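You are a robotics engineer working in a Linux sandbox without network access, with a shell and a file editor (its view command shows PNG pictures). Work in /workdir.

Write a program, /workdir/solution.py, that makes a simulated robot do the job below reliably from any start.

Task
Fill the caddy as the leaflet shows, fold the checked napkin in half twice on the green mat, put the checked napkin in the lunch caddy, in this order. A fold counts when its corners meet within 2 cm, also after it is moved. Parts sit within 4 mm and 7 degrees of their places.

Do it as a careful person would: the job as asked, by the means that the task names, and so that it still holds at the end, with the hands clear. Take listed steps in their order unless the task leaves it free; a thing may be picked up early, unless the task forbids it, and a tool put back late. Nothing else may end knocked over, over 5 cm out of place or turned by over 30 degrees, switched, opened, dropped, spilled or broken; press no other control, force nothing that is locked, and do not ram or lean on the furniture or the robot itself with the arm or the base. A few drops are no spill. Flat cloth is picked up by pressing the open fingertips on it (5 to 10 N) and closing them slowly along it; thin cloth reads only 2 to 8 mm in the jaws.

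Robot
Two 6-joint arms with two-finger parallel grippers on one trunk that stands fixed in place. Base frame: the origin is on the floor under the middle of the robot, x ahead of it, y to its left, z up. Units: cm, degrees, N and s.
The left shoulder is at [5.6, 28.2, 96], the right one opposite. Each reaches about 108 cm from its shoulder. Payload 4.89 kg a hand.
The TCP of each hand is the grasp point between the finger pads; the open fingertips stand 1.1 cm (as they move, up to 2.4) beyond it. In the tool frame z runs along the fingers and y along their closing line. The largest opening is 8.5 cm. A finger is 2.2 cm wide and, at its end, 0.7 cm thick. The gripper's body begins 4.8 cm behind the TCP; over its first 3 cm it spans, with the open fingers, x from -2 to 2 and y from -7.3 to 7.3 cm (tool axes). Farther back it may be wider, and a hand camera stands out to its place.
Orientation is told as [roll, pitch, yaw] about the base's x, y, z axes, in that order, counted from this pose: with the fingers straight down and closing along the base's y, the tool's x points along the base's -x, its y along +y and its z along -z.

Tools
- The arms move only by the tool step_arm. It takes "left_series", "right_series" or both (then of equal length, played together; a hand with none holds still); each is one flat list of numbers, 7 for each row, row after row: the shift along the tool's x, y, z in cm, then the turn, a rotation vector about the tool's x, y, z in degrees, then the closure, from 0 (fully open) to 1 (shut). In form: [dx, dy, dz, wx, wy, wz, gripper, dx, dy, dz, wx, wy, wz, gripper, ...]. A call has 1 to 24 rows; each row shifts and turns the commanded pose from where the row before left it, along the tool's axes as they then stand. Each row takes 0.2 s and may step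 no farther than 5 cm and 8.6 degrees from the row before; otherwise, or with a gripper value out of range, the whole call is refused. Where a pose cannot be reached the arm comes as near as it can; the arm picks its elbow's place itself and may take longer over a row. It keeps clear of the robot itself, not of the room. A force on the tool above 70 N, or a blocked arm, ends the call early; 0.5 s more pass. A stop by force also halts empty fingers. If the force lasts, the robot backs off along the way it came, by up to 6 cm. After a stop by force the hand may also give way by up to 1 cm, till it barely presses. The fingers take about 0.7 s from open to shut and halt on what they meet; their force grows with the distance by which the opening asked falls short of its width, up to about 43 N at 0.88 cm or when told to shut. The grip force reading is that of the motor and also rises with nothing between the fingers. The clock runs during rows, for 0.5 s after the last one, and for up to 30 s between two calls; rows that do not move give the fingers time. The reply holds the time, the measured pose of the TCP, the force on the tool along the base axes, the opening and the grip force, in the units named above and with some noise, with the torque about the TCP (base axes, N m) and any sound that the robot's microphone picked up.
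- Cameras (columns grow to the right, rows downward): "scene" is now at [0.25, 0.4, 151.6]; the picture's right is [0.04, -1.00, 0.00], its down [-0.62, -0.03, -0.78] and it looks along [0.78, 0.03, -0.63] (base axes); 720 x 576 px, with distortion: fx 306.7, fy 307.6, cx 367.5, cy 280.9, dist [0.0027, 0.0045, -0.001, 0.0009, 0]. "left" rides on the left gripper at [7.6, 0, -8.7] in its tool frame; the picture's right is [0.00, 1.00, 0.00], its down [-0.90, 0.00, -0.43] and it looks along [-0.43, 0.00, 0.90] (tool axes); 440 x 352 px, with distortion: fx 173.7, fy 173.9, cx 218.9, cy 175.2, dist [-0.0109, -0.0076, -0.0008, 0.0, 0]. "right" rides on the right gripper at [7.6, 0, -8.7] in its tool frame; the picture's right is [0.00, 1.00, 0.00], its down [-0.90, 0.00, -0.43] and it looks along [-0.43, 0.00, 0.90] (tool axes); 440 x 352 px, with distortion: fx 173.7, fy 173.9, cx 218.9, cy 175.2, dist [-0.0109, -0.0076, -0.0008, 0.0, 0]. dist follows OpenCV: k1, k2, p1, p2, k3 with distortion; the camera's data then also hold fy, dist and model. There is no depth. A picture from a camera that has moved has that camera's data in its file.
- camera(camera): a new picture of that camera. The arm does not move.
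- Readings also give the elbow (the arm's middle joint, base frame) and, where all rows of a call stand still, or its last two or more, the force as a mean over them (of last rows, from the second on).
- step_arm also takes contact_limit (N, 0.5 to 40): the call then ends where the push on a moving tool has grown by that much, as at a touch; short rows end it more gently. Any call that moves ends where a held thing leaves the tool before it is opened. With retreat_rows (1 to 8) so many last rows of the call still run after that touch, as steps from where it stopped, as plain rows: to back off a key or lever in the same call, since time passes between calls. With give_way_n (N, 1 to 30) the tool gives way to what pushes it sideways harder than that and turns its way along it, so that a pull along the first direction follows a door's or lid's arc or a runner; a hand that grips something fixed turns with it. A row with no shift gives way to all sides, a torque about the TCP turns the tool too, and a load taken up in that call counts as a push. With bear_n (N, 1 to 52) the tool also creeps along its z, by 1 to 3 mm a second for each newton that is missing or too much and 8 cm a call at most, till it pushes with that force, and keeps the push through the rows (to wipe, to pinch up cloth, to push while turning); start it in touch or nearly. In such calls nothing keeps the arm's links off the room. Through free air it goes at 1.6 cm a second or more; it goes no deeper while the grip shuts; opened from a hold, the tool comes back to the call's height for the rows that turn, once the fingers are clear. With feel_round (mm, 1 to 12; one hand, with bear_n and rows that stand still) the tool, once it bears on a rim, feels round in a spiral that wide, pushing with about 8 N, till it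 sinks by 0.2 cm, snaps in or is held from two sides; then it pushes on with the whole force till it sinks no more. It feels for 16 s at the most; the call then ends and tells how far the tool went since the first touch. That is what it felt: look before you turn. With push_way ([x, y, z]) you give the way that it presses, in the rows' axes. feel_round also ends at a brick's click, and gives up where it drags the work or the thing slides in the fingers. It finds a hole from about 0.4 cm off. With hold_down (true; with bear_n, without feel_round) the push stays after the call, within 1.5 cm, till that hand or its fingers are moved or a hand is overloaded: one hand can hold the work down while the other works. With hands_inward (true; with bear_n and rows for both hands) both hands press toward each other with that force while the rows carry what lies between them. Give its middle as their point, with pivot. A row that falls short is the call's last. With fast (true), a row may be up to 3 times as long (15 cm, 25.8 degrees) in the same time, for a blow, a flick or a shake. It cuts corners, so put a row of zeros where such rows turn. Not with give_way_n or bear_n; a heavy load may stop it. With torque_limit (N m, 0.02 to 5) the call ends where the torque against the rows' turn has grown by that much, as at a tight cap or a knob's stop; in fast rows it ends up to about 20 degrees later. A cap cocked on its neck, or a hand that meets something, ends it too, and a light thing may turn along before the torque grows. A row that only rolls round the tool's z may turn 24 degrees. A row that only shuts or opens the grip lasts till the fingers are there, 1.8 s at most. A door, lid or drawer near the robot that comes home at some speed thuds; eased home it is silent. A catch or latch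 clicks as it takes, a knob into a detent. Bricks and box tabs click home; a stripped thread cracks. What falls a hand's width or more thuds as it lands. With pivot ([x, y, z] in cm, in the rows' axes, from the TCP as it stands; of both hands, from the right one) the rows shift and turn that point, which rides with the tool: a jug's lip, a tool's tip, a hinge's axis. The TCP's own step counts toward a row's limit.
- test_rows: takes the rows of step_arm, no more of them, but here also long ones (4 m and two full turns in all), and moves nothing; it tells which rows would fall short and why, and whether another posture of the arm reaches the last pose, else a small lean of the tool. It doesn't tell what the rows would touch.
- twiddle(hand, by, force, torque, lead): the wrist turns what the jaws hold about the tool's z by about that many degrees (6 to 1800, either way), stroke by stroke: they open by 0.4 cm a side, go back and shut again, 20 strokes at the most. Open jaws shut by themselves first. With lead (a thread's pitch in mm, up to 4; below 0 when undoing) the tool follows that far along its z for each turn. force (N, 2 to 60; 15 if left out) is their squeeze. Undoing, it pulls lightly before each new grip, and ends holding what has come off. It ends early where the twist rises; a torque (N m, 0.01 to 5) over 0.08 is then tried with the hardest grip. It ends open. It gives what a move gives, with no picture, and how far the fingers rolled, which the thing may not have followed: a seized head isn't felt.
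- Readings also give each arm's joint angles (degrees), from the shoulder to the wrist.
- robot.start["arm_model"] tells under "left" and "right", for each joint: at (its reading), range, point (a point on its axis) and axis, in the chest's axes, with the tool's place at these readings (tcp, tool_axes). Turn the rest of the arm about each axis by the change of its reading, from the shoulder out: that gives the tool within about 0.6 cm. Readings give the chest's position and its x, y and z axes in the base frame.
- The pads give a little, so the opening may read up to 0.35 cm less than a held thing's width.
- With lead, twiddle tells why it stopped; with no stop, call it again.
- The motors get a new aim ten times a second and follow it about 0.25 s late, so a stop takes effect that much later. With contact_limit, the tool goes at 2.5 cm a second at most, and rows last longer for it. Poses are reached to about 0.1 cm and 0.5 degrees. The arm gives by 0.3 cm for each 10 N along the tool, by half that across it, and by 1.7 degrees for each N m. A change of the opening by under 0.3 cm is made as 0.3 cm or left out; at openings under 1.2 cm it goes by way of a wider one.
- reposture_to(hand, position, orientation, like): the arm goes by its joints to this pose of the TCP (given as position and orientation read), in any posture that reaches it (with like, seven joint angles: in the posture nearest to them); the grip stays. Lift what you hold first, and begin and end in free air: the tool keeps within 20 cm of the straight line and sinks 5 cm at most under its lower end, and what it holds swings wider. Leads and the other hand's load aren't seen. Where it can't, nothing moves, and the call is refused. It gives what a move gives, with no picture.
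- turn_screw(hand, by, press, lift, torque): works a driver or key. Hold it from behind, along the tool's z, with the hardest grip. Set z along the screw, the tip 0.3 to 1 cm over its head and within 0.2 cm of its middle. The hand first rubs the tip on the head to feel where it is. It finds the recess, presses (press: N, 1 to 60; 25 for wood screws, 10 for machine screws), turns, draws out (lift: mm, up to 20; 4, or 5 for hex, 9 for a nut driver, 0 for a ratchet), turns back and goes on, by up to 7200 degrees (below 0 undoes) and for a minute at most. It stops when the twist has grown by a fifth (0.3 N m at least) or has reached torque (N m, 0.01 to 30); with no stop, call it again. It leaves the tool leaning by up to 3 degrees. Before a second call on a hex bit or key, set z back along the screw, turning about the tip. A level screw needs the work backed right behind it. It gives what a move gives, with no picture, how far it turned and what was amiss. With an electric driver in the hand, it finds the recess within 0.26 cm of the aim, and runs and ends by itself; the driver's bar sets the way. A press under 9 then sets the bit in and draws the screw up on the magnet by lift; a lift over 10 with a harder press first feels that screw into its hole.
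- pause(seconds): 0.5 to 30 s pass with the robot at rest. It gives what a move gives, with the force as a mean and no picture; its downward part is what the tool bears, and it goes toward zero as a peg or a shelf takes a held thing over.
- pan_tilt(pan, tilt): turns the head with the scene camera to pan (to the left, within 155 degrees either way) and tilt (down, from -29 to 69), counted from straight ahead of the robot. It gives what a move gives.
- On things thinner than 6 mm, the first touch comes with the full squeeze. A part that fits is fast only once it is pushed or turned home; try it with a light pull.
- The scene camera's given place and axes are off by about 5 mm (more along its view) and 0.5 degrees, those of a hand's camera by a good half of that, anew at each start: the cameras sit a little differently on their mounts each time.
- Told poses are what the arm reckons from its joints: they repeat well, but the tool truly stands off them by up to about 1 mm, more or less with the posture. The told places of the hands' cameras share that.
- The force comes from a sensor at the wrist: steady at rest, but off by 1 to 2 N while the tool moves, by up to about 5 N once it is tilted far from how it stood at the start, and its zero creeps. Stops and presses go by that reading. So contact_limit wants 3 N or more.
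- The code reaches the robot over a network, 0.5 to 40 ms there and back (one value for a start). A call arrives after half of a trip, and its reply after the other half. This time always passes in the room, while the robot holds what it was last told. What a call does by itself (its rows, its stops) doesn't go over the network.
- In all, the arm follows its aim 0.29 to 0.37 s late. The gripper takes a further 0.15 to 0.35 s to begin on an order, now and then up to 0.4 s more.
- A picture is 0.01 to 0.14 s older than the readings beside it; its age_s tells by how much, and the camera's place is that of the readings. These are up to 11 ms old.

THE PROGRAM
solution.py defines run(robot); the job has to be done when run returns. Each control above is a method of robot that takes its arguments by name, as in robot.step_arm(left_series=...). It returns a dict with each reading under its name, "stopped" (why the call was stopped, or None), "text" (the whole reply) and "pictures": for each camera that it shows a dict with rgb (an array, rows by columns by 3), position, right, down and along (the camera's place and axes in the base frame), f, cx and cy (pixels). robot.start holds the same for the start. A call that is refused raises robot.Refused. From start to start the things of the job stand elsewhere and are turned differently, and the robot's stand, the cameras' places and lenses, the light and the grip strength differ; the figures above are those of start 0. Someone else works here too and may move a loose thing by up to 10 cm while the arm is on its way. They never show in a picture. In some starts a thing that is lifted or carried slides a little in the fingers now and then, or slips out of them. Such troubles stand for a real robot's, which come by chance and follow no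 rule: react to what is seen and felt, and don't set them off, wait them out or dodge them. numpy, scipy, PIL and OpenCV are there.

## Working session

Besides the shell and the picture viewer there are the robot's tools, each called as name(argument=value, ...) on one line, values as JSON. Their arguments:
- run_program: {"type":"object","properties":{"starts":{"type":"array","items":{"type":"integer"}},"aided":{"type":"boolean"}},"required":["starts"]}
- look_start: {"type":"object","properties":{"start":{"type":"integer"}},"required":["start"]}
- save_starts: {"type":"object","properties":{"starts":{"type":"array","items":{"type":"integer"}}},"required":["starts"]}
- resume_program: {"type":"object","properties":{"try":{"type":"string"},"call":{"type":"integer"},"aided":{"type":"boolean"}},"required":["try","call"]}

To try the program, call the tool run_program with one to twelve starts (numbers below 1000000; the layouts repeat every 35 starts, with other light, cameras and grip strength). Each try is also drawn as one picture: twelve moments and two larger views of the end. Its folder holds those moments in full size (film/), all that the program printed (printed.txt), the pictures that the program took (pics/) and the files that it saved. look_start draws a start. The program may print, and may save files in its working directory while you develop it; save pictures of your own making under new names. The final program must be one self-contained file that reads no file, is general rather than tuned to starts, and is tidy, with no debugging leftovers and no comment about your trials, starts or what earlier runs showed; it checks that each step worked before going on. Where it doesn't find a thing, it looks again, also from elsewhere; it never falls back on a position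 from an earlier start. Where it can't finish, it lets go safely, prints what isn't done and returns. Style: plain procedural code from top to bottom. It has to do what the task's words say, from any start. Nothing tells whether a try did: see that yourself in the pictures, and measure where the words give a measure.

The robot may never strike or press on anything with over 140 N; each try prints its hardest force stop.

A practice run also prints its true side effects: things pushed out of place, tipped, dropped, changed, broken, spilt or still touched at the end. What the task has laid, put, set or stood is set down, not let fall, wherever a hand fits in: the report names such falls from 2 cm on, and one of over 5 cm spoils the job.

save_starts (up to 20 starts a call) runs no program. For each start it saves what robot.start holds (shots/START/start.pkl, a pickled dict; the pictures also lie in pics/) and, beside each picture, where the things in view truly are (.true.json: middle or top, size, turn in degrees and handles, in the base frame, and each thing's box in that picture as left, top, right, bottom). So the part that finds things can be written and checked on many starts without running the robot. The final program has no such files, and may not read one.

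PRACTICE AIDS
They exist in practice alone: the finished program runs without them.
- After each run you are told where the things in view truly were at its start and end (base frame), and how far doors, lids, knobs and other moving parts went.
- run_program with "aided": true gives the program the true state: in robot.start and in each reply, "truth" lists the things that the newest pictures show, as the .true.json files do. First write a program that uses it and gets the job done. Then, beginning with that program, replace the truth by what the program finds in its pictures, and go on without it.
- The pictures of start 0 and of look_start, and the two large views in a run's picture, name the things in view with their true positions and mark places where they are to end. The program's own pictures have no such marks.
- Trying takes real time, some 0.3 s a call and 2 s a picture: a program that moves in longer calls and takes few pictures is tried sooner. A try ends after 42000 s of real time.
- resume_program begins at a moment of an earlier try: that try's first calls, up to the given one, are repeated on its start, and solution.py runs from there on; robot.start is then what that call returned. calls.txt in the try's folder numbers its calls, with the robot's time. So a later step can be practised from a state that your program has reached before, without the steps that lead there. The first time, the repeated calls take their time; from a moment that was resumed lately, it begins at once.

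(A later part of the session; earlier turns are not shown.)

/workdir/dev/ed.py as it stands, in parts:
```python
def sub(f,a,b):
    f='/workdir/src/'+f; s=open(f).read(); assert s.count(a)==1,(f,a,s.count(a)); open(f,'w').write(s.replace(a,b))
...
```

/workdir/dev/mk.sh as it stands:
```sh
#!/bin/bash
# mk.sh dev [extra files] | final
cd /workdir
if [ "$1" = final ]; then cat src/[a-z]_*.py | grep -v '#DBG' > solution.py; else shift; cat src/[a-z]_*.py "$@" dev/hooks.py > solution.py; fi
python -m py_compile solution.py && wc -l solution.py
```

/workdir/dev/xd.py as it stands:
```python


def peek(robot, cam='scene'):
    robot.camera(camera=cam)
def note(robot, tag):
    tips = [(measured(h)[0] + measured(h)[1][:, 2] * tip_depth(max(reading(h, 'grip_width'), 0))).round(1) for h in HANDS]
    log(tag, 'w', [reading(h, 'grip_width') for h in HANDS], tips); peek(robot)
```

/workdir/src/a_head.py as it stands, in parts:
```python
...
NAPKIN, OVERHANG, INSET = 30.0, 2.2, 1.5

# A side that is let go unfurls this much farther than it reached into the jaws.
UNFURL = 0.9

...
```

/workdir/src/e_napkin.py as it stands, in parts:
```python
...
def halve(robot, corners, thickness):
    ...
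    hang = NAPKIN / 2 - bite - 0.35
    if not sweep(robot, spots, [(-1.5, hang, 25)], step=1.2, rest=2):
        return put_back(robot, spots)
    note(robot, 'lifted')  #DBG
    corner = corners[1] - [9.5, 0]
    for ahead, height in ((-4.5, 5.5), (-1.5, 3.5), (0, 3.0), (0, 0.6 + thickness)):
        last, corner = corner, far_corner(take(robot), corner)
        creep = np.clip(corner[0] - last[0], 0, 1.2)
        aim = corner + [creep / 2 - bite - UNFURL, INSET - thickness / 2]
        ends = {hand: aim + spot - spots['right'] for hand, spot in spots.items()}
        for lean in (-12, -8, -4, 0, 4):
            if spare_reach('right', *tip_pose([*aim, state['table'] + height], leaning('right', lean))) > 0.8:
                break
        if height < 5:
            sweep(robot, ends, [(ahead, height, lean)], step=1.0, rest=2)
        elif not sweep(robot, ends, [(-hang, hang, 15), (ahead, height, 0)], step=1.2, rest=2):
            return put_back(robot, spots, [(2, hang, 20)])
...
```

```bash
cd /workdir && cat dev/t32.py; python dev/t32.py runs/045_*
```

```text
import sys,re,glob,pickle,os,numpy as np
np.set_printoptions(precision=1,suppress=True,linewidth=200,sign=' ',floatmode='fixed')
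def corners(f):
    d=pickle.load(open(f,'rb'))
    for t in d['truth']:
        if t['name']=='checked napkin' and 'own_corners' in t: return np.array(t['own_corners'])
def stages(run):
    fs={int(os.path.basename(f)[1:-4]):f for f in glob.glob(run+'/c*.pkl')}
    ev=[(int(l.split()[0]),l.split()[2]) for l in open(run+'/log.txt') if len(l.split())>2 and l.split()[2] in ('taken','down','open','FOLDED','STOWED','lifted','over')]
    return [(tag,corners(fs[min(k for k in fs if k>n)])) for n,tag in ev]
if __name__=='__main__':
    rows={}
    for run in sys.argv[1:]:
        st=stages(run); tags=[t for t,_ in st]
        if tags.count('FOLDED')!=2: print(run,'odd',tags); continue
        get=lambda tag,k:[c for t,c in st if t==tag][k]
        r={}
        for name,c in (('1down',get('down',0)),('1fold',get('FOLDED',0))): r[name]=np.r_[(c[0]-c[3])[:2],(c[1]-c[2])[:2]]
        for name,c in (('2down',get('down',1)),('2fold',get('FOLDED',1))): r[name]=np.r_[(c[1]-c[0])[:2],(c[2]-c[3])[:2],(c[0]-c[3])[:2],(c[1]-c[2])[:2]]
        for name,c in (('3taken',get('taken',2)),('3stowed',get('STOWED',0))): r[name]=np.r_[(c[1]-c[0])[:2],(c[2]-c[3])[:2],(c[0]-c[3])[:2],(c[1]-c[2])[:2],max(np.linalg.norm(a-b) for a in c for b in c)]
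        for k in r: rows.setdefault(k,[]).append(r[k])
        print(run[-3:],r['1fold'],r['2fold'],r['3stowed'])
    np.set_printoptions(precision=2)
    for k in rows: print(k,'mean',np.mean(rows[k],0),'sd',np.std(rows[k],0))
618 [-0.2 -0.1 -0.4  0.0] [ 0.1 -0.4  0.4 -0.4  0.3  0.4  0.0  0.4] [-0.1  0.4 -0.2  0.5  0.0 -0.3  0.1 -0.4  1.1]
619 [-0.1 -0.2 -0.4  0.3] [ 0.2 -0.4  0.4 -0.4  0.2  0.4  0.0  0.4] [-0.1  0.4 -0.2  0.8 -0.1 -0.3  0.0 -0.7  1.2]
620 [-0.2 -0.5 -0.7  0.0] [-0.5  0.1 -0.6 -0.1  0.0  0.4  0.1  0.6] [ 1.1 -0.2  1.0  0.1 -0.2 -0.5 -0.1 -0.8  1.3]
621 [-0.4 -0.3 -0.5  0.1] [ 0.1 -0.7  0.2 -0.4  0.3  0.8  0.2  0.5] [ 0.1  0.7  0.0  0.8 -0.3 -0.6 -0.2 -0.7  1.4]
622 [-0.5 -0.4 -0.8  0.1] [ 0.1 -0.5  0.3 -0.4  0.1  0.6 -0.1  0.5] [ 0.0  0.5  0.1  1.0 -0.1 -0.5 -0.2 -1.0  1.5]
623 [-0.7 -0.3 -0.4  0.2] [-0.5 -0.1 -0.2  0.5  0.2  0.8 -0.1  0.2] [ 1.0  0.3  0.7 -0.4 -0.2 -0.8  0.1 -0.1  1.3]
624 [-0.2 -0.2 -0.3  0.1] [ 0.8 -0.4  0.9 -0.4  0.1  0.3  0.0  0.3] [-0.3  0.1 -0.7  0.4 -0.1 -0.3  0.3 -0.6  1.0]
625 [-0.6 -0.4 -0.6 -0.2] [-0.3 -1.6 -0.4 -0.9  0.1  1.1  0.2  0.4] [ 0.1  1.3  0.7  1.4  0.4 -0.6 -0.2 -0.7  2.1]
626 [-0.2 -0.5 -0.3  0.0] [ 0.8 -0.6  0.5 -0.4 -0.1  0.5  0.2  0.3] [-0.5  0.7 -0.3  0.6  0.3 -0.3  0.1 -0.2  1.1]
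627 [-0.3 -0.2 -0.3  0.0] [ 0.1 -0.6  0.4 -0.4  0.3  0.6  0.0  0.4] [ 0.0  0.6 -0.2  0.8 -0.2 -0.4  0.0 -0.6  1.2]
628 [-0.1 -0.2 -0.4 -0.1] [ 0.4 -0.4  0.4 -0.4  0.2  0.4  0.2  0.4] [ 0.0  0.5  0.1  0.8 -0.1 -0.2 -0.2 -0.5  1.2]
629 [-0.1 -0.2 -0.7  0.1] [ 0.2 -0.1  0.0 -0.6  0.1  0.3  0.3  0.8] [-0.2  0.2  0.1  0.9 -0.1 -0.1 -0.4 -0.8  1.1]
1down mean [-2.50 -0.33 -2.59  0.10] sd [ 0.09  0.05  0.26  0.14]
1fold mean [-0.30 -0.29 -0.48  0.05] sd [ 0.20  0.13  0.17  0.13]
2down mean [-2.23 -0.39 -2.12 -0.33  0.12  0.55  0.01  0.48] sd [ 0.40  0.42  0.43  0.26  0.11  0.20  0.03  0.16]
2fold mean [ 0.12 -0.47  0.19 -0.36  0.15  0.55  0.08  0.43] sd [ 0.40  0.41  0.40  0.31  0.12  0.23  0.13  0.15]
3taken mean [-0.04  0.55 -0.13  0.66 -0.17 -0.46 -0.08 -0.57  1.23] sd [ 0.31  0.40  0.31  0.35  0.10  0.22  0.13  0.18  0.34]
3stowed mean [ 0.09  0.46  0.09  0.64 -0.06 -0.41 -0.06 -0.59  1.30] sd [ 0.46  0.35  0.47  0.44  0.20  0.19  0.18  0.25  0.27]
```

```bash
cd /workdir && cp -r src dev/src_old7 && python - <<'E'
exec(open('/workdir/dev/ed.py').read())
sub('src/e_napkin.py',"aim = corner + [creep / 2 - bite - UNFURL, INSET - thickness / 2]","aim = corner + [creep / 2 - bite - UNFURL * thickness, INSET]")
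sub('src/a_head.py',"""# A side that is let go unfurls this much farther than it reached into the jaws.
UNFURL = 0.9""","""# A side that is let go unfurls farther than it reached into the jaws, by so many times the cloth's thickness.
UNFURL = 1.25""")
E
cat dev/ed.py; dev/mk.sh dev dev/xd.py
```

```text
def sub(f,a,b):
    f='/workdir/src/'+f; s=open(f).read(); assert s.count(a)==1,(f,a,s.count(a)); open(f,'w').write(s.replace(a,b))
def between(f,a,b,new):
    f='/workdir/src/'+f; s=open(f).read(); i=s.index(a); j=s.index(b,i+1) if b else len(s); open(f,'w').write(s[:i]+new+s[j:])
1705 solution.pyTraceback (most recent call last):
  File "<stdin>", line 2, in <module>
  File "<string>", line 2, in sub
FileNotFoundError: [Errno 2] No such file or directory: '/workdir/src/src/e_napkin.py'
```

```bash
cd /workdir && python - <<'E'
exec(open('/workdir/dev/ed.py').read())
sub('e_napkin.py',"aim = corner + [creep / 2 - bite - UNFURL, INSET - thickness / 2]","aim = corner + [creep / 2 - bite - UNFURL * thickness, INSET]")
sub('a_head.py',"""# A side that is let go unfurls this much farther than it reached into the jaws.
UNFURL = 0.9""","""# A side that is let go unfurls farther than it reached into the jaws, by so many times the cloth's thickness.
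UNFURL = 1.25""")
E
dev/mk.sh dev dev/xd.py; grep -n UNFURL solution.py
```

```text
1705 solution.py
67:UNFURL = 1.25
1525:        aim = corner + [creep / 2 - bite - UNFURL * thickness, INSET]
```

run_program(starts=[630,631,632,633,634,635,636,637,638,639,640,641], aided=true)

```text
start 630: the program ran to its end; ended at 541 s after 308 calls; force stops 0; side effects: none; picture: runs/046_start630/film.png
truly, at the start (base frame, cm): salt shaker middle [66.1, 3.3, 77.3], turned -88.0 degrees; pepper shaker middle [88.8, 4.0, 77.3], turned -79.0 degrees; dill shaker middle [79.5, 11.4, 77.3], turned -102.0 degrees; match safe middle [69.6, -37.5, 77.8], turned -98.0 degrees; oil bottle middle [78.8, -32.0, 78.8], turned -109.0 degrees; enamel cup middle [69.9, 12.7, 76.5], turned -92.0 degrees; enamel cup middle [75.6, 3.9, 76.5], turned -85.0 degrees; enamel cup middle [70.4, -30.5, 76.5], turned -74.0 degrees; enamel cup middle [80.6, -39.9, 76.5], turned -93.0 degrees; checked napkin middle [92.0, 28.9, 74.0], its own corners [[77.0, 43.8, 74.2], [77.0, 14.0, 74.0], [107.0, 13.9, 74.0], [107.0, 44.0, 74.0]], 100% lying open; green mat top [102.5, -1.5, 74.0], turned -90.0 degrees; lunch caddy top [74.2, -13.0, 74.6], turned -90.0 degrees; lunch caddy middle [80.5, -13.0, 76.0], turned -90.0 degrees; wing nut middle [94.0, 47.0, 76.9], turned -10.0 degrees; nylon washer middle [94.0, 52.0, 76.9], turned 180.0 degrees; crank handle middle [99.0, 46.9, 77.5], turned 180.0 degrees
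truly, at the end (base frame, cm): salt shaker middle [88.5, -4.9, 77.9], turned -119.0 degrees; pepper shaker middle [88.5, -10.3, 77.9], turned -84.0 degrees; dill shaker middle [88.5, -15.6, 77.9], turned -101.0 degrees; match safe middle [88.5, -21.0, 78.4], turned -98.0 degrees; oil bottle middle [94.5, -20.4, 79.4], turned -107.0 degrees; enamel cup middle [94.6, -5.7, 77.1], turned -91.0 degrees; enamel cup middle [94.5, -5.6, 81.2], turned -125.0 degrees; enamel cup middle [94.5, -13.0, 81.2], turned -81.0 degrees; enamel cup middle [94.5, -13.0, 77.1], turned -133.0 degrees; checked napkin middle [73.6, -12.6, 75.0], its own corners [[66.7, -6.0, 74.6], [67.0, -6.2, 74.7], [66.7, -5.5, 74.9], [66.9, -5.7, 74.6]], 24% lying open; green mat top [102.5, -1.5, 74.0], turned -90.0 degrees; lunch caddy top [74.2, -13.0, 74.6], turned -90.0 degrees; lunch caddy middle [80.5, -13.0, 76.0], turned -90.0 degrees; nylon washer middle [94.0, 52.0, 76.9], turned 180.0 degrees; wing nut middle [94.0, 47.0, 76.9], turned -10.0 degrees; axle spacer middle [94.0, 57.0, 76.7], turned 180.0 degrees
Done.

start 631: the program ran to its end; ended at 532 s after 307 calls; force stops 0; side effects: none; picture: runs/046_start631/film.png
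truly, at the start (base frame, cm): salt shaker middle [66.3, 2.8, 77.3], turned -80.0 degrees; pepper shaker middle [88.1, 6.2, 77.3], turned -117.0 degrees; dill shaker middle [74.7, 10.6, 77.3], turned -92.0 degrees; match safe middle [73.4, -38.5, 77.8], turned -93.0 degrees; oil bottle middle [80.8, -32.1, 78.8], turned -84.0 degrees; enamel cup middle [68.5, 12.1, 76.5], turned -95.0 degrees; enamel cup middle [75.5, 3.4, 76.5], turned -85.0 degrees; enamel cup middle [73.9, -30.6, 76.5], turned -85.0 degrees; enamel cup middle [82.0, -39.0, 76.5], turned -93.0 degrees; checked napkin middle [97.6, 24.5, 74.0], its own corners [[82.1, 38.9, 74.2], [83.2, 9.0, 74.0], [113.2, 10.1, 74.0], [112.0, 40.1, 74.0]], 100% lying open; green mat top [102.5, -1.5, 74.0], turned -90.0 degrees; lunch caddy top [74.2, -13.0, 74.6], turned -90.0 degrees; lunch caddy middle [80.5, -13.0, 76.0], turned -90.0 degrees
truly, at the end (base frame, cm): salt shaker middle [88.5, -4.9, 77.9], turned -126.0 degrees; pepper shaker middle [88.4, -10.3, 77.9], turned -112.0 degrees; dill shaker middle [88.5, -15.7, 77.9], turned -92.0 degrees; match safe middle [88.5, -21.1, 78.4], turned -93.0 degrees; oil bottle middle [94.5, -20.5, 79.4], turned -83.0 degrees; enamel cup middle [94.5, -5.6, 77.1], turned -105.0 degrees; enamel cup middle [94.5, -5.7, 81.2], turned -136.0 degrees; enamel cup middle [94.5, -13.0, 77.1], turned -41.0 degrees; enamel cup middle [94.5, -13.0, 81.2], turned -161.0 degrees; checked napkin middle [73.3, -12.0, 75.0], its own corners [[67.5, -5.5, 74.9], [67.1, -5.4, 74.9], [67.5, -4.8, 74.9], [67.7, -5.1, 74.9]], 24% lying open; green mat top [102.5, -1.5, 74.0], turned -90.0 degrees; lunch caddy top [74.2, -13.0, 74.6], turned -90.0 degrees; lunch caddy middle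 [80.5, -13.0, 76.0], turned -90.0 degrees; nylon washer middle [94.0, 52.0, 76.9], turned 180.0 degrees; wing nut middle [94.0, 47.0, 76.9], turned -10.0 degrees; axle spacer middle [94.0, 57.0, 76.7], turned 180.0 degrees
Done.

start 632: the program ran to its end; ended at 515 s after 301 calls; force stops 0; side effects: none; picture: runs/046_start632/film.png
truly, at the start (base frame, cm): salt shaker middle [71.9, 5.8, 77.3], turned -63.0 degrees; pepper shaker middle [88.8, 3.5, 77.3], turned -60.0 degrees; dill shaker middle [81.0, 9.9, 77.3], turned -91.0 degrees; match safe middle [71.5, -39.3, 77.8], turned -76.0 degrees; oil bottle middle [78.9, -33.0, 78.8], turned -93.0 degrees; enamel cup middle [67.6, 14.5, 76.5], turned -117.0 degrees; enamel cup middle [81.5, 3.1, 76.5], turned -95.0 degrees; enamel cup middle [71.8, -32.4, 76.5], turned -104.0 degrees; enamel cup middle [83.4, -39.6, 76.5], turned -91.0 degrees; checked napkin middle [92.0, 28.9, 74.0], its own corners [[77.0, 43.8, 74.2], [77.0, 14.0, 74.0], [107.0, 13.9, 74.0], [107.0, 44.0, 74.0]], 100% lying open; green mat top [102.5, -1.5, 74.0], turned -90.0 degrees; lunch caddy top [74.2, -13.0, 74.6], turned -90.0 degrees; lunch caddy middle [80.5, -13.0, 76.0], turned -90.0 degrees; wing nut middle [94.0, 47.0, 76.9], turned -10.0 degrees
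truly, at the end (base frame, cm): salt shaker middle [88.5, -4.9, 77.9], turned -61.0 degrees; pepper shaker middle [88.5, -10.3, 77.9], turned -69.0 degrees; dill shaker middle [88.3, -15.8, 77.9], turned -90.0 degrees; match safe middle [88.5, -21.1, 78.4], turned -77.0 degrees; oil bottle middle [94.5, -20.4, 79.4], turned -94.0 degrees; enamel cup middle [94.5, -5.6, 77.1], turned -116.0 degrees; enamel cup middle [94.5, -13.1, 81.2], turned -105.0 degrees; enamel cup middle [94.6, -5.6, 81.2], turned -49.0 degrees; enamel cup middle [94.5, -13.0, 77.1], turned -156.0 degrees; checked napkin middle [73.7, -12.3, 75.1], its own corners [[67.8, -5.6, 75.0], [67.6, -5.6, 75.1], [67.7, -5.1, 75.0], [67.9, -5.0, 74.9]], 24% lying open; green mat top [102.5, -1.5, 74.0], turned -90.0 degrees; lunch caddy top [74.2, -13.0, 74.6], turned -90.0 degrees; lunch caddy middle [80.5, -13.0, 76.0], turned -90.0 degrees; nylon washer middle [94.0, 52.0, 76.9], turned 180.0 degrees; wing nut middle [94.0, 47.0, 76.9], turned -10.0 degrees; axle spacer middle [94.0, 57.0, 76.7], turned 180.0 degrees
Done.

start 633: the program ran to its end; ended at 579 s after 329 calls; force stops 0; side effects: none; picture: runs/046_start633/film.png
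truly, at the start (base frame, cm): salt shaker middle [68.0, 1.7, 77.3], turned -99.0 degrees; pepper shaker middle [89.9, 0.8, 77.3], turned -80.0 degrees; dill shaker middle [76.9, 6.0, 77.3], turned -87.0 degrees; match safe middle [71.4, -43.2, 77.8], turned -91.0 degrees; oil bottle middle [78.2, -36.5, 78.8], turned -94.0 degrees; enamel cup middle [67.6, 9.0, 76.5], turned -90.0 degrees; enamel cup middle [81.8, -0.8, 76.5], turned -96.0 degrees; enamel cup middle [70.1, -35.7, 76.5], turned -64.0 degrees; enamel cup middle [78.3, -44.0, 76.5], turned -83.0 degrees; checked napkin middle [96.6, 20.4, 74.0], its own corners [[81.4, 35.1, 74.2], [81.8, 5.2, 74.0], [111.8, 5.7, 74.0], [111.4, 35.7, 74.0]], 100% lying open; green mat top [102.5, -6.5, 74.0], turned -90.0 degrees; lunch caddy top [74.2, -18.0, 74.6], turned -90.0 degrees; lunch caddy middle [80.5, -18.0, 76.0], turned -90.0 degrees
truly, at the end (base frame, cm): salt shaker middle [88.6, -10.0, 77.9], turned -98.0 degrees; pepper shaker middle [88.4, -15.3, 77.9], turned -78.0 degrees; dill shaker middle [88.5, -20.7, 77.9], turned -86.0 degrees; match safe middle [88.5, -26.1, 78.4], turned -91.0 degrees; oil bottle middle [94.6, -25.4, 79.4], turned -94.0 degrees; enamel cup middle [94.5, -18.1, 77.1], turned -41.0 degrees; enamel cup middle [94.5, -10.7, 81.2], turned -146.0 degrees; enamel cup middle [94.5, -10.6, 77.1], turned -24.0 degrees; enamel cup middle [94.5, -18.0, 81.2], turned -94.0 degrees; checked napkin middle [73.6, -17.4, 74.9], its own corners [[66.8, -10.6, 74.6], [66.8, -10.7, 74.7], [66.6, -10.4, 74.8], [66.9, -10.4, 74.6]], 26% lying open; green mat top [102.5, -6.5, 74.0], turned -90.0 degrees; lunch caddy top [74.2, -18.0, 74.6], turned -90.0 degrees; lunch caddy middle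 [80.5, -18.0, 76.0], turned -90.0 degrees; nylon washer middle [94.0, 47.0, 76.9], turned 180.0 degrees; wing nut middle [94.0, 42.0, 76.9], turned -10.0 degrees; axle spacer middle [94.0, 52.0, 76.7], turned 180.0 degrees
Done.

start 634: the program ran to its end; ended at 530 s after 299 calls; force stops 0; side effects: none; picture: runs/046_start634/film.png
truly, at the start (base frame, cm): salt shaker middle [71.6, 4.7, 77.3], turned -63.0 degrees; pepper shaker middle [94.0, 5.6, 77.3], turned -121.0 degrees; dill shaker middle [83.7, 11.2, 77.3], turned -90.0 degrees; match safe middle [79.6, -38.7, 77.8], turned -93.0 degrees; oil bottle middle [87.8, -32.4, 78.8], turned -62.0 degrees; enamel cup middle [74.0, 15.4, 76.5], turned -94.0 degrees; enamel cup middle [81.5, 4.0, 76.5], turned -78.0 degrees; enamel cup middle [72.0, -32.6, 76.5], turned -108.0 degrees; enamel cup middle [86.0, -39.5, 76.5], turned -90.0 degrees; checked napkin middle [97.0, 28.9, 74.0], its own corners [[82.0, 43.8, 74.2], [82.0, 14.0, 74.0], [112.0, 13.9, 74.0], [112.0, 44.0, 74.0]], 100% lying open; green mat top [107.5, -1.5, 74.0], turned -90.0 degrees; lunch caddy top [79.2, -13.0, 74.6], turned -90.0 degrees; lunch caddy middle [85.5, -13.0, 76.0], turned -90.0 degrees; wing nut middle [99.0, 47.0, 76.9], turned -10.0 degrees
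truly, at the end (base frame, cm): salt shaker middle [93.5, -4.9, 77.9], turned -62.0 degrees; pepper shaker middle [93.5, -10.3, 77.9], turned -121.0 degrees; dill shaker middle [93.4, -15.7, 77.9], turned -91.0 degrees; match safe middle [93.5, -21.1, 78.4], turned -94.0 degrees; oil bottle middle [99.5, -20.4, 79.4], turned -63.0 degrees; enamel cup middle [99.5, -5.6, 77.1], turned -94.0 degrees; enamel cup middle [99.5, -5.6, 81.2], turned -118.0 degrees; enamel cup middle [99.6, -13.0, 77.1], turned -108.0 degrees; enamel cup middle [99.5, -13.1, 81.2], turned -69.0 degrees; checked napkin middle [78.8, -12.8, 75.1], its own corners [[71.9, -5.9, 74.6], [72.8, -6.9, 74.8], [72.6, -5.8, 75.1], [72.0, -5.5, 74.6]], 25% lying open; green mat top [107.5, -1.5, 74.0], turned -90.0 degrees; lunch caddy top [79.2, -13.0, 74.6], turned -90.0 degrees; lunch caddy middle [85.5, -13.0, 76.0], turned -90.0 degrees; nylon washer middle [99.0, 52.0, 76.9], turned 180.0 degrees; wing nut middle [99.0, 47.0, 76.9], turned -10.0 degrees; axle spacer middle [99.0, 57.0, 76.7], turned 180.0 degrees
Done.

start 635: the program ran to its end; ended at 581 s after 333 calls; force stops 0; side effects: none; picture: runs/046_start635/film.png
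truly, at the start (base frame, cm): salt shaker middle [67.3, -1.9, 77.3], turned -87.0 degrees; pepper shaker middle [87.7, 0.2, 77.3], turned -71.0 degrees; dill shaker middle [81.9, 5.5, 77.3], turned -106.0 degrees; match safe middle [69.7, -43.7, 77.8], turned -83.0 degrees; oil bottle middle [81.5, -36.4, 78.8], turned -88.0 degrees; enamel cup middle [69.8, 7.2, 76.5], turned -75.0 degrees; enamel cup middle [79.2, -1.2, 76.5], turned -94.0 degrees; enamel cup middle [71.6, -35.8, 76.5], turned -107.0 degrees; enamel cup middle [81.6, -44.9, 76.5], turned -90.0 degrees; checked napkin middle [92.0, 23.9, 74.0], its own corners [[77.0, 38.8, 74.2], [77.0, 9.0, 74.0], [107.0, 8.9, 74.0], [107.0, 39.0, 74.0]], 100% lying open; green mat top [102.5, -6.5, 74.0], turned -90.0 degrees; lunch caddy top [74.2, -18.0, 74.6], turned -90.0 degrees; lunch caddy middle [80.5, -18.0, 76.0], turned -90.0 degrees
truly, at the end (base frame, cm): salt shaker middle [88.4, -9.9, 77.9], turned -123.0 degrees; pepper shaker middle [88.4, -15.3, 77.9], turned -50.0 degrees; dill shaker middle [88.5, -20.7, 77.9], turned -106.0 degrees; match safe middle [88.4, -26.0, 78.4], turned -83.0 degrees; oil bottle middle [94.5, -25.5, 79.4], turned -88.0 degrees; enamel cup middle [94.5, -10.6, 77.1], turned -85.0 degrees; enamel cup middle [94.5, -18.0, 81.2], turned -103.0 degrees; enamel cup middle [94.5, -10.7, 81.2], turned -142.0 degrees; enamel cup middle [94.5, -18.0, 77.1], turned -110.0 degrees; checked napkin middle [73.7, -17.6, 75.0], its own corners [[67.3, -11.0, 74.6], [66.9, -11.0, 74.7], [66.8, -10.3, 74.7], [67.3, -10.5, 74.6]], 25% lying open; green mat top [102.5, -6.5, 74.0], turned -90.0 degrees; lunch caddy top [74.2, -18.0, 74.6], turned -90.0 degrees; lunch caddy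 middle [80.5, -18.0, 76.0], turned -90.0 degrees; nylon washer middle [94.0, 47.0, 76.9], turned 180.0 degrees; wing nut middle [94.0, 42.0, 76.9], turned -10.0 degrees; axle spacer middle [94.0, 52.0, 76.7], turned 180.0 degrees
Done.

start 636: the program ran to its end; ended at 827 s after 463 calls; force stops 0; side effects: none; picture: runs/046_start636/film.png
truly, at the start (base frame, cm): salt shaker middle [66.1, 7.3, 77.3], turned -73.0 degrees; pepper shaker middle [84.7, 7.7, 77.3], turned -87.0 degrees; dill shaker middle [79.6, 16.3, 77.3], turned -85.0 degrees; match safe middle [71.3, -33.1, 77.8], turned -74.0 degrees; oil bottle middle [81.7, -23.8, 78.8], turned -76.0 degrees; enamel cup middle [71.9, 17.3, 76.5], turned -85.0 degrees; enamel cup middle [78.2, 8.8, 76.5], turned -99.0 degrees; enamel cup middle [69.0, -26.0, 76.5], turned -104.0 degrees; enamel cup middle [83.2, -34.3, 76.5], turned -63.0 degrees; checked napkin middle [92.0, 33.9, 74.0], its own corners [[77.0, 48.8, 74.2], [77.0, 19.0, 74.0], [107.0, 18.9, 74.0], [107.0, 49.0, 74.0]], 100% lying open; green mat top [102.5, 3.5, 74.0], turned -90.0 degrees; lunch caddy top [74.2, -8.0, 74.6], turned -90.0 degrees; lunch caddy middle [80.5, -8.0, 76.0], turned -90.0 degrees
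truly, at the end (base frame, cm): salt shaker middle [88.5, 0.0, 77.9], turned -131.0 degrees; pepper shaker middle [88.4, -5.3, 77.9], turned -127.0 degrees; dill shaker middle [88.5, -10.6, 77.9], turned -85.0 degrees; match safe middle [88.5, -16.1, 78.4], turned -74.0 degrees; oil bottle middle [94.5, -15.4, 79.4], turned -111.0 degrees; enamel cup middle [94.5, -0.6, 77.1], turned -85.0 degrees; enamel cup middle [94.5, -0.7, 81.2], turned -120.0 degrees; enamel cup middle [94.6, -8.0, 82.1], turned 65.0 degrees; enamel cup middle [94.6, -8.0, 77.1], turned -46.0 degrees; checked napkin middle [73.9, -7.7, 75.1], its own corners [[67.0, -1.2, 76.2], [67.8, -1.3, 76.0], [67.6, -0.8, 76.1], [67.2, -0.9, 76.2]], 25% lying open; green mat top [102.5, 3.5, 74.0], turned -90.0 degrees; lunch caddy top [74.2, -8.0, 74.6], turned -90.0 degrees; lunch caddy middle [80.5, -8.0, 76.0], turned -90.0 degrees; nylon washer middle [94.0, 57.0, 76.9], turned 180.0 degrees; wing nut middle [94.0, 52.0, 76.9], turned -10.0 degrees; axle spacer middle [94.0, 62.0, 76.7], turned 180.0 degrees
Done.

start 637: the program ran to its end; ended at 536 s after 302 calls; force stops 0; side effects: none; picture: runs/046_start637/film.png
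truly, at the start (base frame, cm): salt shaker middle [67.6, -0.7, 77.3], turned -81.0 degrees; pepper shaker middle [87.8, -1.3, 77.3], turned -92.0 degrees; dill shaker middle [76.9, 5.9, 77.3], turned -113.0 degrees; match safe middle [72.4, -45.0, 77.8], turned -65.0 degrees; oil bottle middle [77.4, -33.9, 78.8], turned -91.0 degrees; enamel cup middle [68.7, 7.6, 76.5], turned -97.0 degrees; enamel cup middle [80.2, -0.8, 76.5], turned -90.0 degrees; enamel cup middle [67.3, -37.5, 76.5], turned -97.0 degrees; enamel cup middle [82.2, -42.6, 76.5], turned -88.0 degrees; checked napkin middle [92.0, 23.9, 74.0], its own corners [[77.0, 38.8, 74.2], [77.0, 9.0, 74.0], [107.0, 8.9, 74.0], [107.0, 39.0, 74.0]], 100% lying open; green mat top [102.5, -6.5, 74.0], turned -90.0 degrees; lunch caddy top [74.2, -18.0, 74.6], turned -90.0 degrees; wing nut middle [94.0, 42.0, 76.9], turned -10.0 degrees
truly, at the end (base frame, cm): salt shaker middle [88.6, -9.9, 77.9], turned -80.0 degrees; pepper shaker middle [88.5, -15.3, 77.9], turned -112.0 degrees; dill shaker middle [88.5, -20.6, 77.9], turned -113.0 degrees; match safe middle [88.5, -26.1, 78.4], turned -65.0 degrees; oil bottle middle [94.5, -25.4, 79.4], turned -121.0 degrees; enamel cup middle [94.5, -10.7, 81.2], turned -133.0 degrees; enamel cup middle [94.6, -18.1, 81.2], turned -105.0 degrees; enamel cup middle [94.5, -10.6, 77.1], turned -98.0 degrees; enamel cup middle [94.5, -18.1, 77.1], turned -58.0 degrees; checked napkin middle [73.8, -17.8, 75.0], its own corners [[67.1, -10.9, 74.6], [67.4, -11.2, 74.8], [67.4, -10.3, 75.0], [67.1, -10.4, 74.6]], 25% lying open; green mat top [102.5, -6.5, 74.0], turned -90.0 degrees; lunch caddy top [74.2, -18.0, 74.6], turned -90.0 degrees; lunch caddy middle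 [80.5, -18.0, 76.0], turned -90.0 degrees; nylon washer middle [94.0, 47.0, 76.9], turned 180.0 degrees; wing nut middle [94.0, 42.0, 76.9], turned -10.0 degrees; axle spacer middle [94.0, 52.0, 76.7], turned 180.0 degrees
Done.

start 638: the program ran to its end; ended at 567 s after 324 calls; force stops 0; side effects: none; picture: runs/046_start638/film.png
truly, at the start (base frame, cm): salt shaker middle [73.8, -1.0, 77.3], turned -125.0 degrees; pepper shaker middle [92.8, -0.2, 77.3], turned -104.0 degrees; dill shaker middle [86.4, 5.7, 77.3], turned -121.0 degrees; match safe middle [77.9, -44.0, 77.8], turned -107.0 degrees; oil bottle middle [83.0, -34.0, 78.8], turned -108.0 degrees; enamel cup middle [73.3, 8.7, 76.5], turned -94.0 degrees; enamel cup middle [85.8, -1.7, 76.5], turned -85.0 degrees; enamel cup middle [75.5, -35.1, 76.5], turned -106.0 degrees; enamel cup middle [85.2, -41.0, 76.5], turned -94.0 degrees; checked napkin middle [97.0, 23.9, 74.0], its own corners [[82.0, 38.8, 74.2], [82.0, 9.0, 74.0], [112.0, 8.9, 74.0], [112.0, 39.0, 74.0]], 100% lying open; green mat top [107.5, -6.5, 74.0], turned -90.0 degrees; lunch caddy top [79.2, -18.0, 74.6], turned -90.0 degrees; wing nut middle [99.0, 42.0, 76.9], turned -10.0 degrees; nylon washer middle [99.0, 47.0, 76.9], turned 180.0 degrees; lunch caddy middle [85.5, -18.0, 76.0], turned -90.0 degrees; axle spacer middle [99.0, 52.0, 76.7], turned 180.0 degrees
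truly, at the end (base frame, cm): salt shaker middle [93.5, -9.9, 77.9], turned -124.0 degrees; pepper shaker middle [93.4, -15.4, 77.9], turned -94.0 degrees; dill shaker middle [93.5, -20.6, 77.9], turned -120.0 degrees; match safe middle [93.4, -26.1, 78.4], turned -105.0 degrees; oil bottle middle [99.6, -25.4, 79.4], turned -138.0 degrees; enamel cup middle [99.5, -10.6, 77.1], turned -90.0 degrees; enamel cup middle [99.6, -10.7, 81.2], turned -135.0 degrees; enamel cup middle [99.5, -18.0, 77.1], turned -151.0 degrees; enamel cup middle [99.6, -18.0, 81.2], turned -109.0 degrees; checked napkin middle [78.6, -17.3, 74.9], its own corners [[72.2, -10.6, 74.7], [71.8, -10.7, 74.7], [72.0, -10.1, 74.7], [72.1, -10.4, 74.6]], 24% lying open; green mat top [107.5, -6.5, 74.0], turned -90.0 degrees; lunch caddy top [79.2, -18.0, 74.6], turned -90.0 degrees; lunch caddy middle [85.5, -18.0, 76.0], turned -90.0 degrees; nylon washer middle [99.0, 47.0, 76.9], turned 180.0 degrees; wing nut middle [99.0, 42.0, 76.9], turned -10.0 degrees; axle spacer middle [99.0, 52.0, 76.7], turned 180.0 degrees
Done.

start 639: the program ran to its end; ended at 573 s after 323 calls; force stops 0; side effects: none; picture: runs/046_start639/film.png
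truly, at the start (base frame, cm): salt shaker middle [68.5, 3.4, 77.3], turned -109.0 degrees; pepper shaker middle [89.0, 2.4, 77.3], turned -67.0 degrees; dill shaker middle [80.1, 9.2, 77.3], turned -99.0 degrees; match safe middle [69.3, -39.3, 77.8], turned -79.0 degrees; oil bottle middle [82.4, -29.5, 78.8], turned -81.0 degrees; enamel cup middle [71.6, 15.1, 76.5], turned -111.0 degrees; enamel cup middle [78.4, 3.0, 76.5], turned -92.0 degrees; enamel cup middle [71.9, -31.4, 76.5], turned -55.0 degrees; enamel cup middle [84.5, -37.5, 76.5], turned -88.0 degrees; checked napkin middle [92.0, 28.9, 74.0], its own corners [[77.0, 43.8, 74.2], [77.0, 14.0, 74.0], [107.0, 13.9, 74.0], [107.0, 44.0, 74.0]], 100% lying open; green mat top [102.5, -1.5, 74.0], turned -90.0 degrees; lunch caddy top [74.2, -13.0, 74.6], turned -90.0 degrees; lunch caddy middle [80.5, -13.0, 76.0], turned -90.0 degrees; wing nut middle [94.0, 47.0, 76.9], turned -10.0 degrees; nylon washer middle [94.0, 52.0, 76.9], turned 180.0 degrees
truly, at the end (base frame, cm): salt shaker middle [88.5, -4.9, 77.9], turned -108.0 degrees; pepper shaker middle [88.4, -10.3, 77.9], turned -128.0 degrees; dill shaker middle [88.5, -15.6, 77.9], turned -96.0 degrees; match safe middle [88.5, -21.1, 78.4], turned -79.0 degrees; oil bottle middle [94.5, -20.4, 79.4], turned -96.0 degrees; enamel cup middle [94.4, -5.6, 77.1], turned -111.0 degrees; enamel cup middle [94.5, -13.1, 81.2], turned -132.0 degrees; enamel cup middle [94.5, -13.0, 77.1], turned -80.0 degrees; enamel cup middle [94.5, -5.6, 81.2], turned -88.0 degrees; checked napkin middle [73.6, -12.8, 75.1], its own corners [[66.8, -5.7, 74.7], [67.6, -6.1, 74.7], [67.6, -5.0, 74.7], [66.8, -5.3, 74.6]], 25% lying open; green mat top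 [102.5, -1.5, 74.0], turned -90.0 degrees; lunch caddy top [74.2, -13.0, 74.6], turned -90.0 degrees; lunch caddy middle [80.5, -13.0, 76.0], turned -90.0 degrees; nylon washer middle [94.0, 52.0, 76.9], turned 180.0 degrees; wing nut middle [94.0, 47.0, 76.9], turned -10.0 degrees; axle spacer middle [94.0, 57.0, 76.7], turned 180.0 degrees
Done.

start 640: the program ran to its end; ended at 616 s after 351 calls; force stops 0; side effects: none; picture: runs/046_start640/film.png
truly, at the start (base frame, cm): salt shaker middle [74.6, -3.3, 77.3], turned -85.0 degrees; pepper shaker middle [95.2, -2.3, 77.3], turned -64.0 degrees; dill shaker middle [86.7, 5.3, 77.3], turned -70.0 degrees; match safe middle [74.0, -43.5, 77.8], turned -85.0 degrees; oil bottle middle [83.3, -35.4, 78.8], turned -104.0 degrees; enamel cup middle [73.3, 6.7, 76.5], turned -83.0 degrees; enamel cup middle [83.0, -1.7, 76.5], turned -91.0 degrees; enamel cup middle [75.3, -34.5, 76.5], turned -98.0 degrees; enamel cup middle [87.2, -44.1, 76.5], turned -107.0 degrees; checked napkin middle [97.0, 23.9, 74.0], its own corners [[82.0, 38.8, 74.2], [82.0, 9.0, 74.0], [112.0, 8.9, 74.0], [112.0, 39.0, 74.0]], 100% lying open; green mat top [107.5, -6.5, 74.0], turned -90.0 degrees; lunch caddy top [79.2, -18.0, 74.6], turned -90.0 degrees; lunch caddy middle [85.5, -18.0, 76.0], turned -90.0 degrees
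truly, at the end (base frame, cm): salt shaker middle [93.5, -9.9, 77.9], turned -160.0 degrees; pepper shaker middle [93.5, -15.3, 77.9], turned -59.0 degrees; dill shaker middle [93.5, -20.6, 77.9], turned -71.0 degrees; match safe middle [93.4, -26.2, 78.4], turned -85.0 degrees; oil bottle middle [99.6, -25.4, 79.4], turned -104.0 degrees; enamel cup middle [99.5, -10.7, 77.1], turned -84.0 degrees; enamel cup middle [99.6, -18.1, 81.2], turned -106.0 degrees; enamel cup middle [99.5, -10.7, 81.2], turned -152.0 degrees; enamel cup middle [99.5, -18.0, 77.1], turned -72.0 degrees; checked napkin middle [78.8, -17.2, 75.0], its own corners [[72.6, -10.8, 74.7], [72.4, -10.7, 74.9], [72.2, -10.1, 75.0], [72.2, -10.3, 74.6]], 24% lying open; green mat top [107.5, -6.5, 74.0], turned -90.0 degrees; lunch caddy top [79.2, -18.0, 74.6], turned -90.0 degrees; lunch caddy middle [85.5, -18.0, 76.0], turned -90.0 degrees; nylon washer middle [99.0, 47.0, 76.9], turned 180.0 degrees; wing nut middle [99.0, 42.0, 76.9], turned -10.0 degrees; axle spacer middle [99.0, 52.0, 76.7], turned 180.0 degrees
Done.

start 641: the program ran to its end; ended at 600 s after 346 calls; force stops 0; side effects: none; picture: runs/046_start641/film.png
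truly, at the start (base frame, cm): salt shaker middle [65.8, -4.5, 77.3], turned -69.0 degrees; pepper shaker middle [87.1, -5.3, 77.3], turned -85.0 degrees; dill shaker middle [79.4, 1.3, 77.3], turned -102.0 degrees; match safe middle [72.4, -49.6, 77.8], turned -93.0 degrees; oil bottle middle [78.0, -39.2, 78.8], turned -87.0 degrees; enamel cup middle [70.3, 4.8, 76.5], turned -118.0 degrees; enamel cup middle [77.6, -6.6, 76.5], turned -80.0 degrees; enamel cup middle [67.7, -42.7, 76.5], turned -69.0 degrees; enamel cup middle [78.9, -47.2, 76.5], turned -85.0 degrees; checked napkin middle [92.0, 18.9, 74.0], its own corners [[77.0, 33.8, 74.2], [77.0, 4.0, 74.0], [107.0, 3.9, 74.0], [107.0, 34.0, 74.0]], 100% lying open; green mat top [102.5, -11.5, 74.0], turned -90.0 degrees; lunch caddy top [74.2, -23.0, 74.6], turned -90.0 degrees; lunch caddy middle [80.5, -23.0, 76.0], turned -90.0 degrees
truly, at the end (base frame, cm): salt shaker middle [88.4, -14.9, 77.9], turned -71.0 degrees; pepper shaker middle [88.4, -20.3, 77.9], turned -85.0 degrees; dill shaker middle [88.5, -25.6, 77.9], turned -101.0 degrees; match safe middle [88.5, -31.1, 78.4], turned 90.0 degrees; oil bottle middle [94.5, -30.4, 79.4], turned -112.0 degrees; enamel cup middle [94.5, -15.7, 77.1], turned -118.0 degrees; enamel cup middle [94.5, -23.0, 81.2], turned -96.0 degrees; enamel cup middle [94.5, -22.9, 77.1], turned -86.0 degrees; enamel cup middle [94.4, -15.7, 81.2], turned -115.0 degrees; checked napkin middle [73.8, -22.4, 75.0], its own corners [[67.8, -15.5, 74.7], [67.6, -16.0, 74.8], [68.0, -15.2, 75.2], [67.9, -15.2, 74.6]], 24% lying open; green mat top [102.5, -11.5, 74.0], turned -90.0 degrees; lunch caddy top [74.2, -23.0, 74.6], turned -90.0 degrees; lunch caddy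 middle [80.5, -23.0, 76.0], turned -90.0 degrees; nylon washer middle [94.0, 42.0, 76.9], turned 180.0 degrees; wing nut middle [94.0, 37.0, 76.9], turned -10.0 degrees; axle spacer middle [94.0, 47.0, 76.7], turned 180.0 degrees
Done.
```

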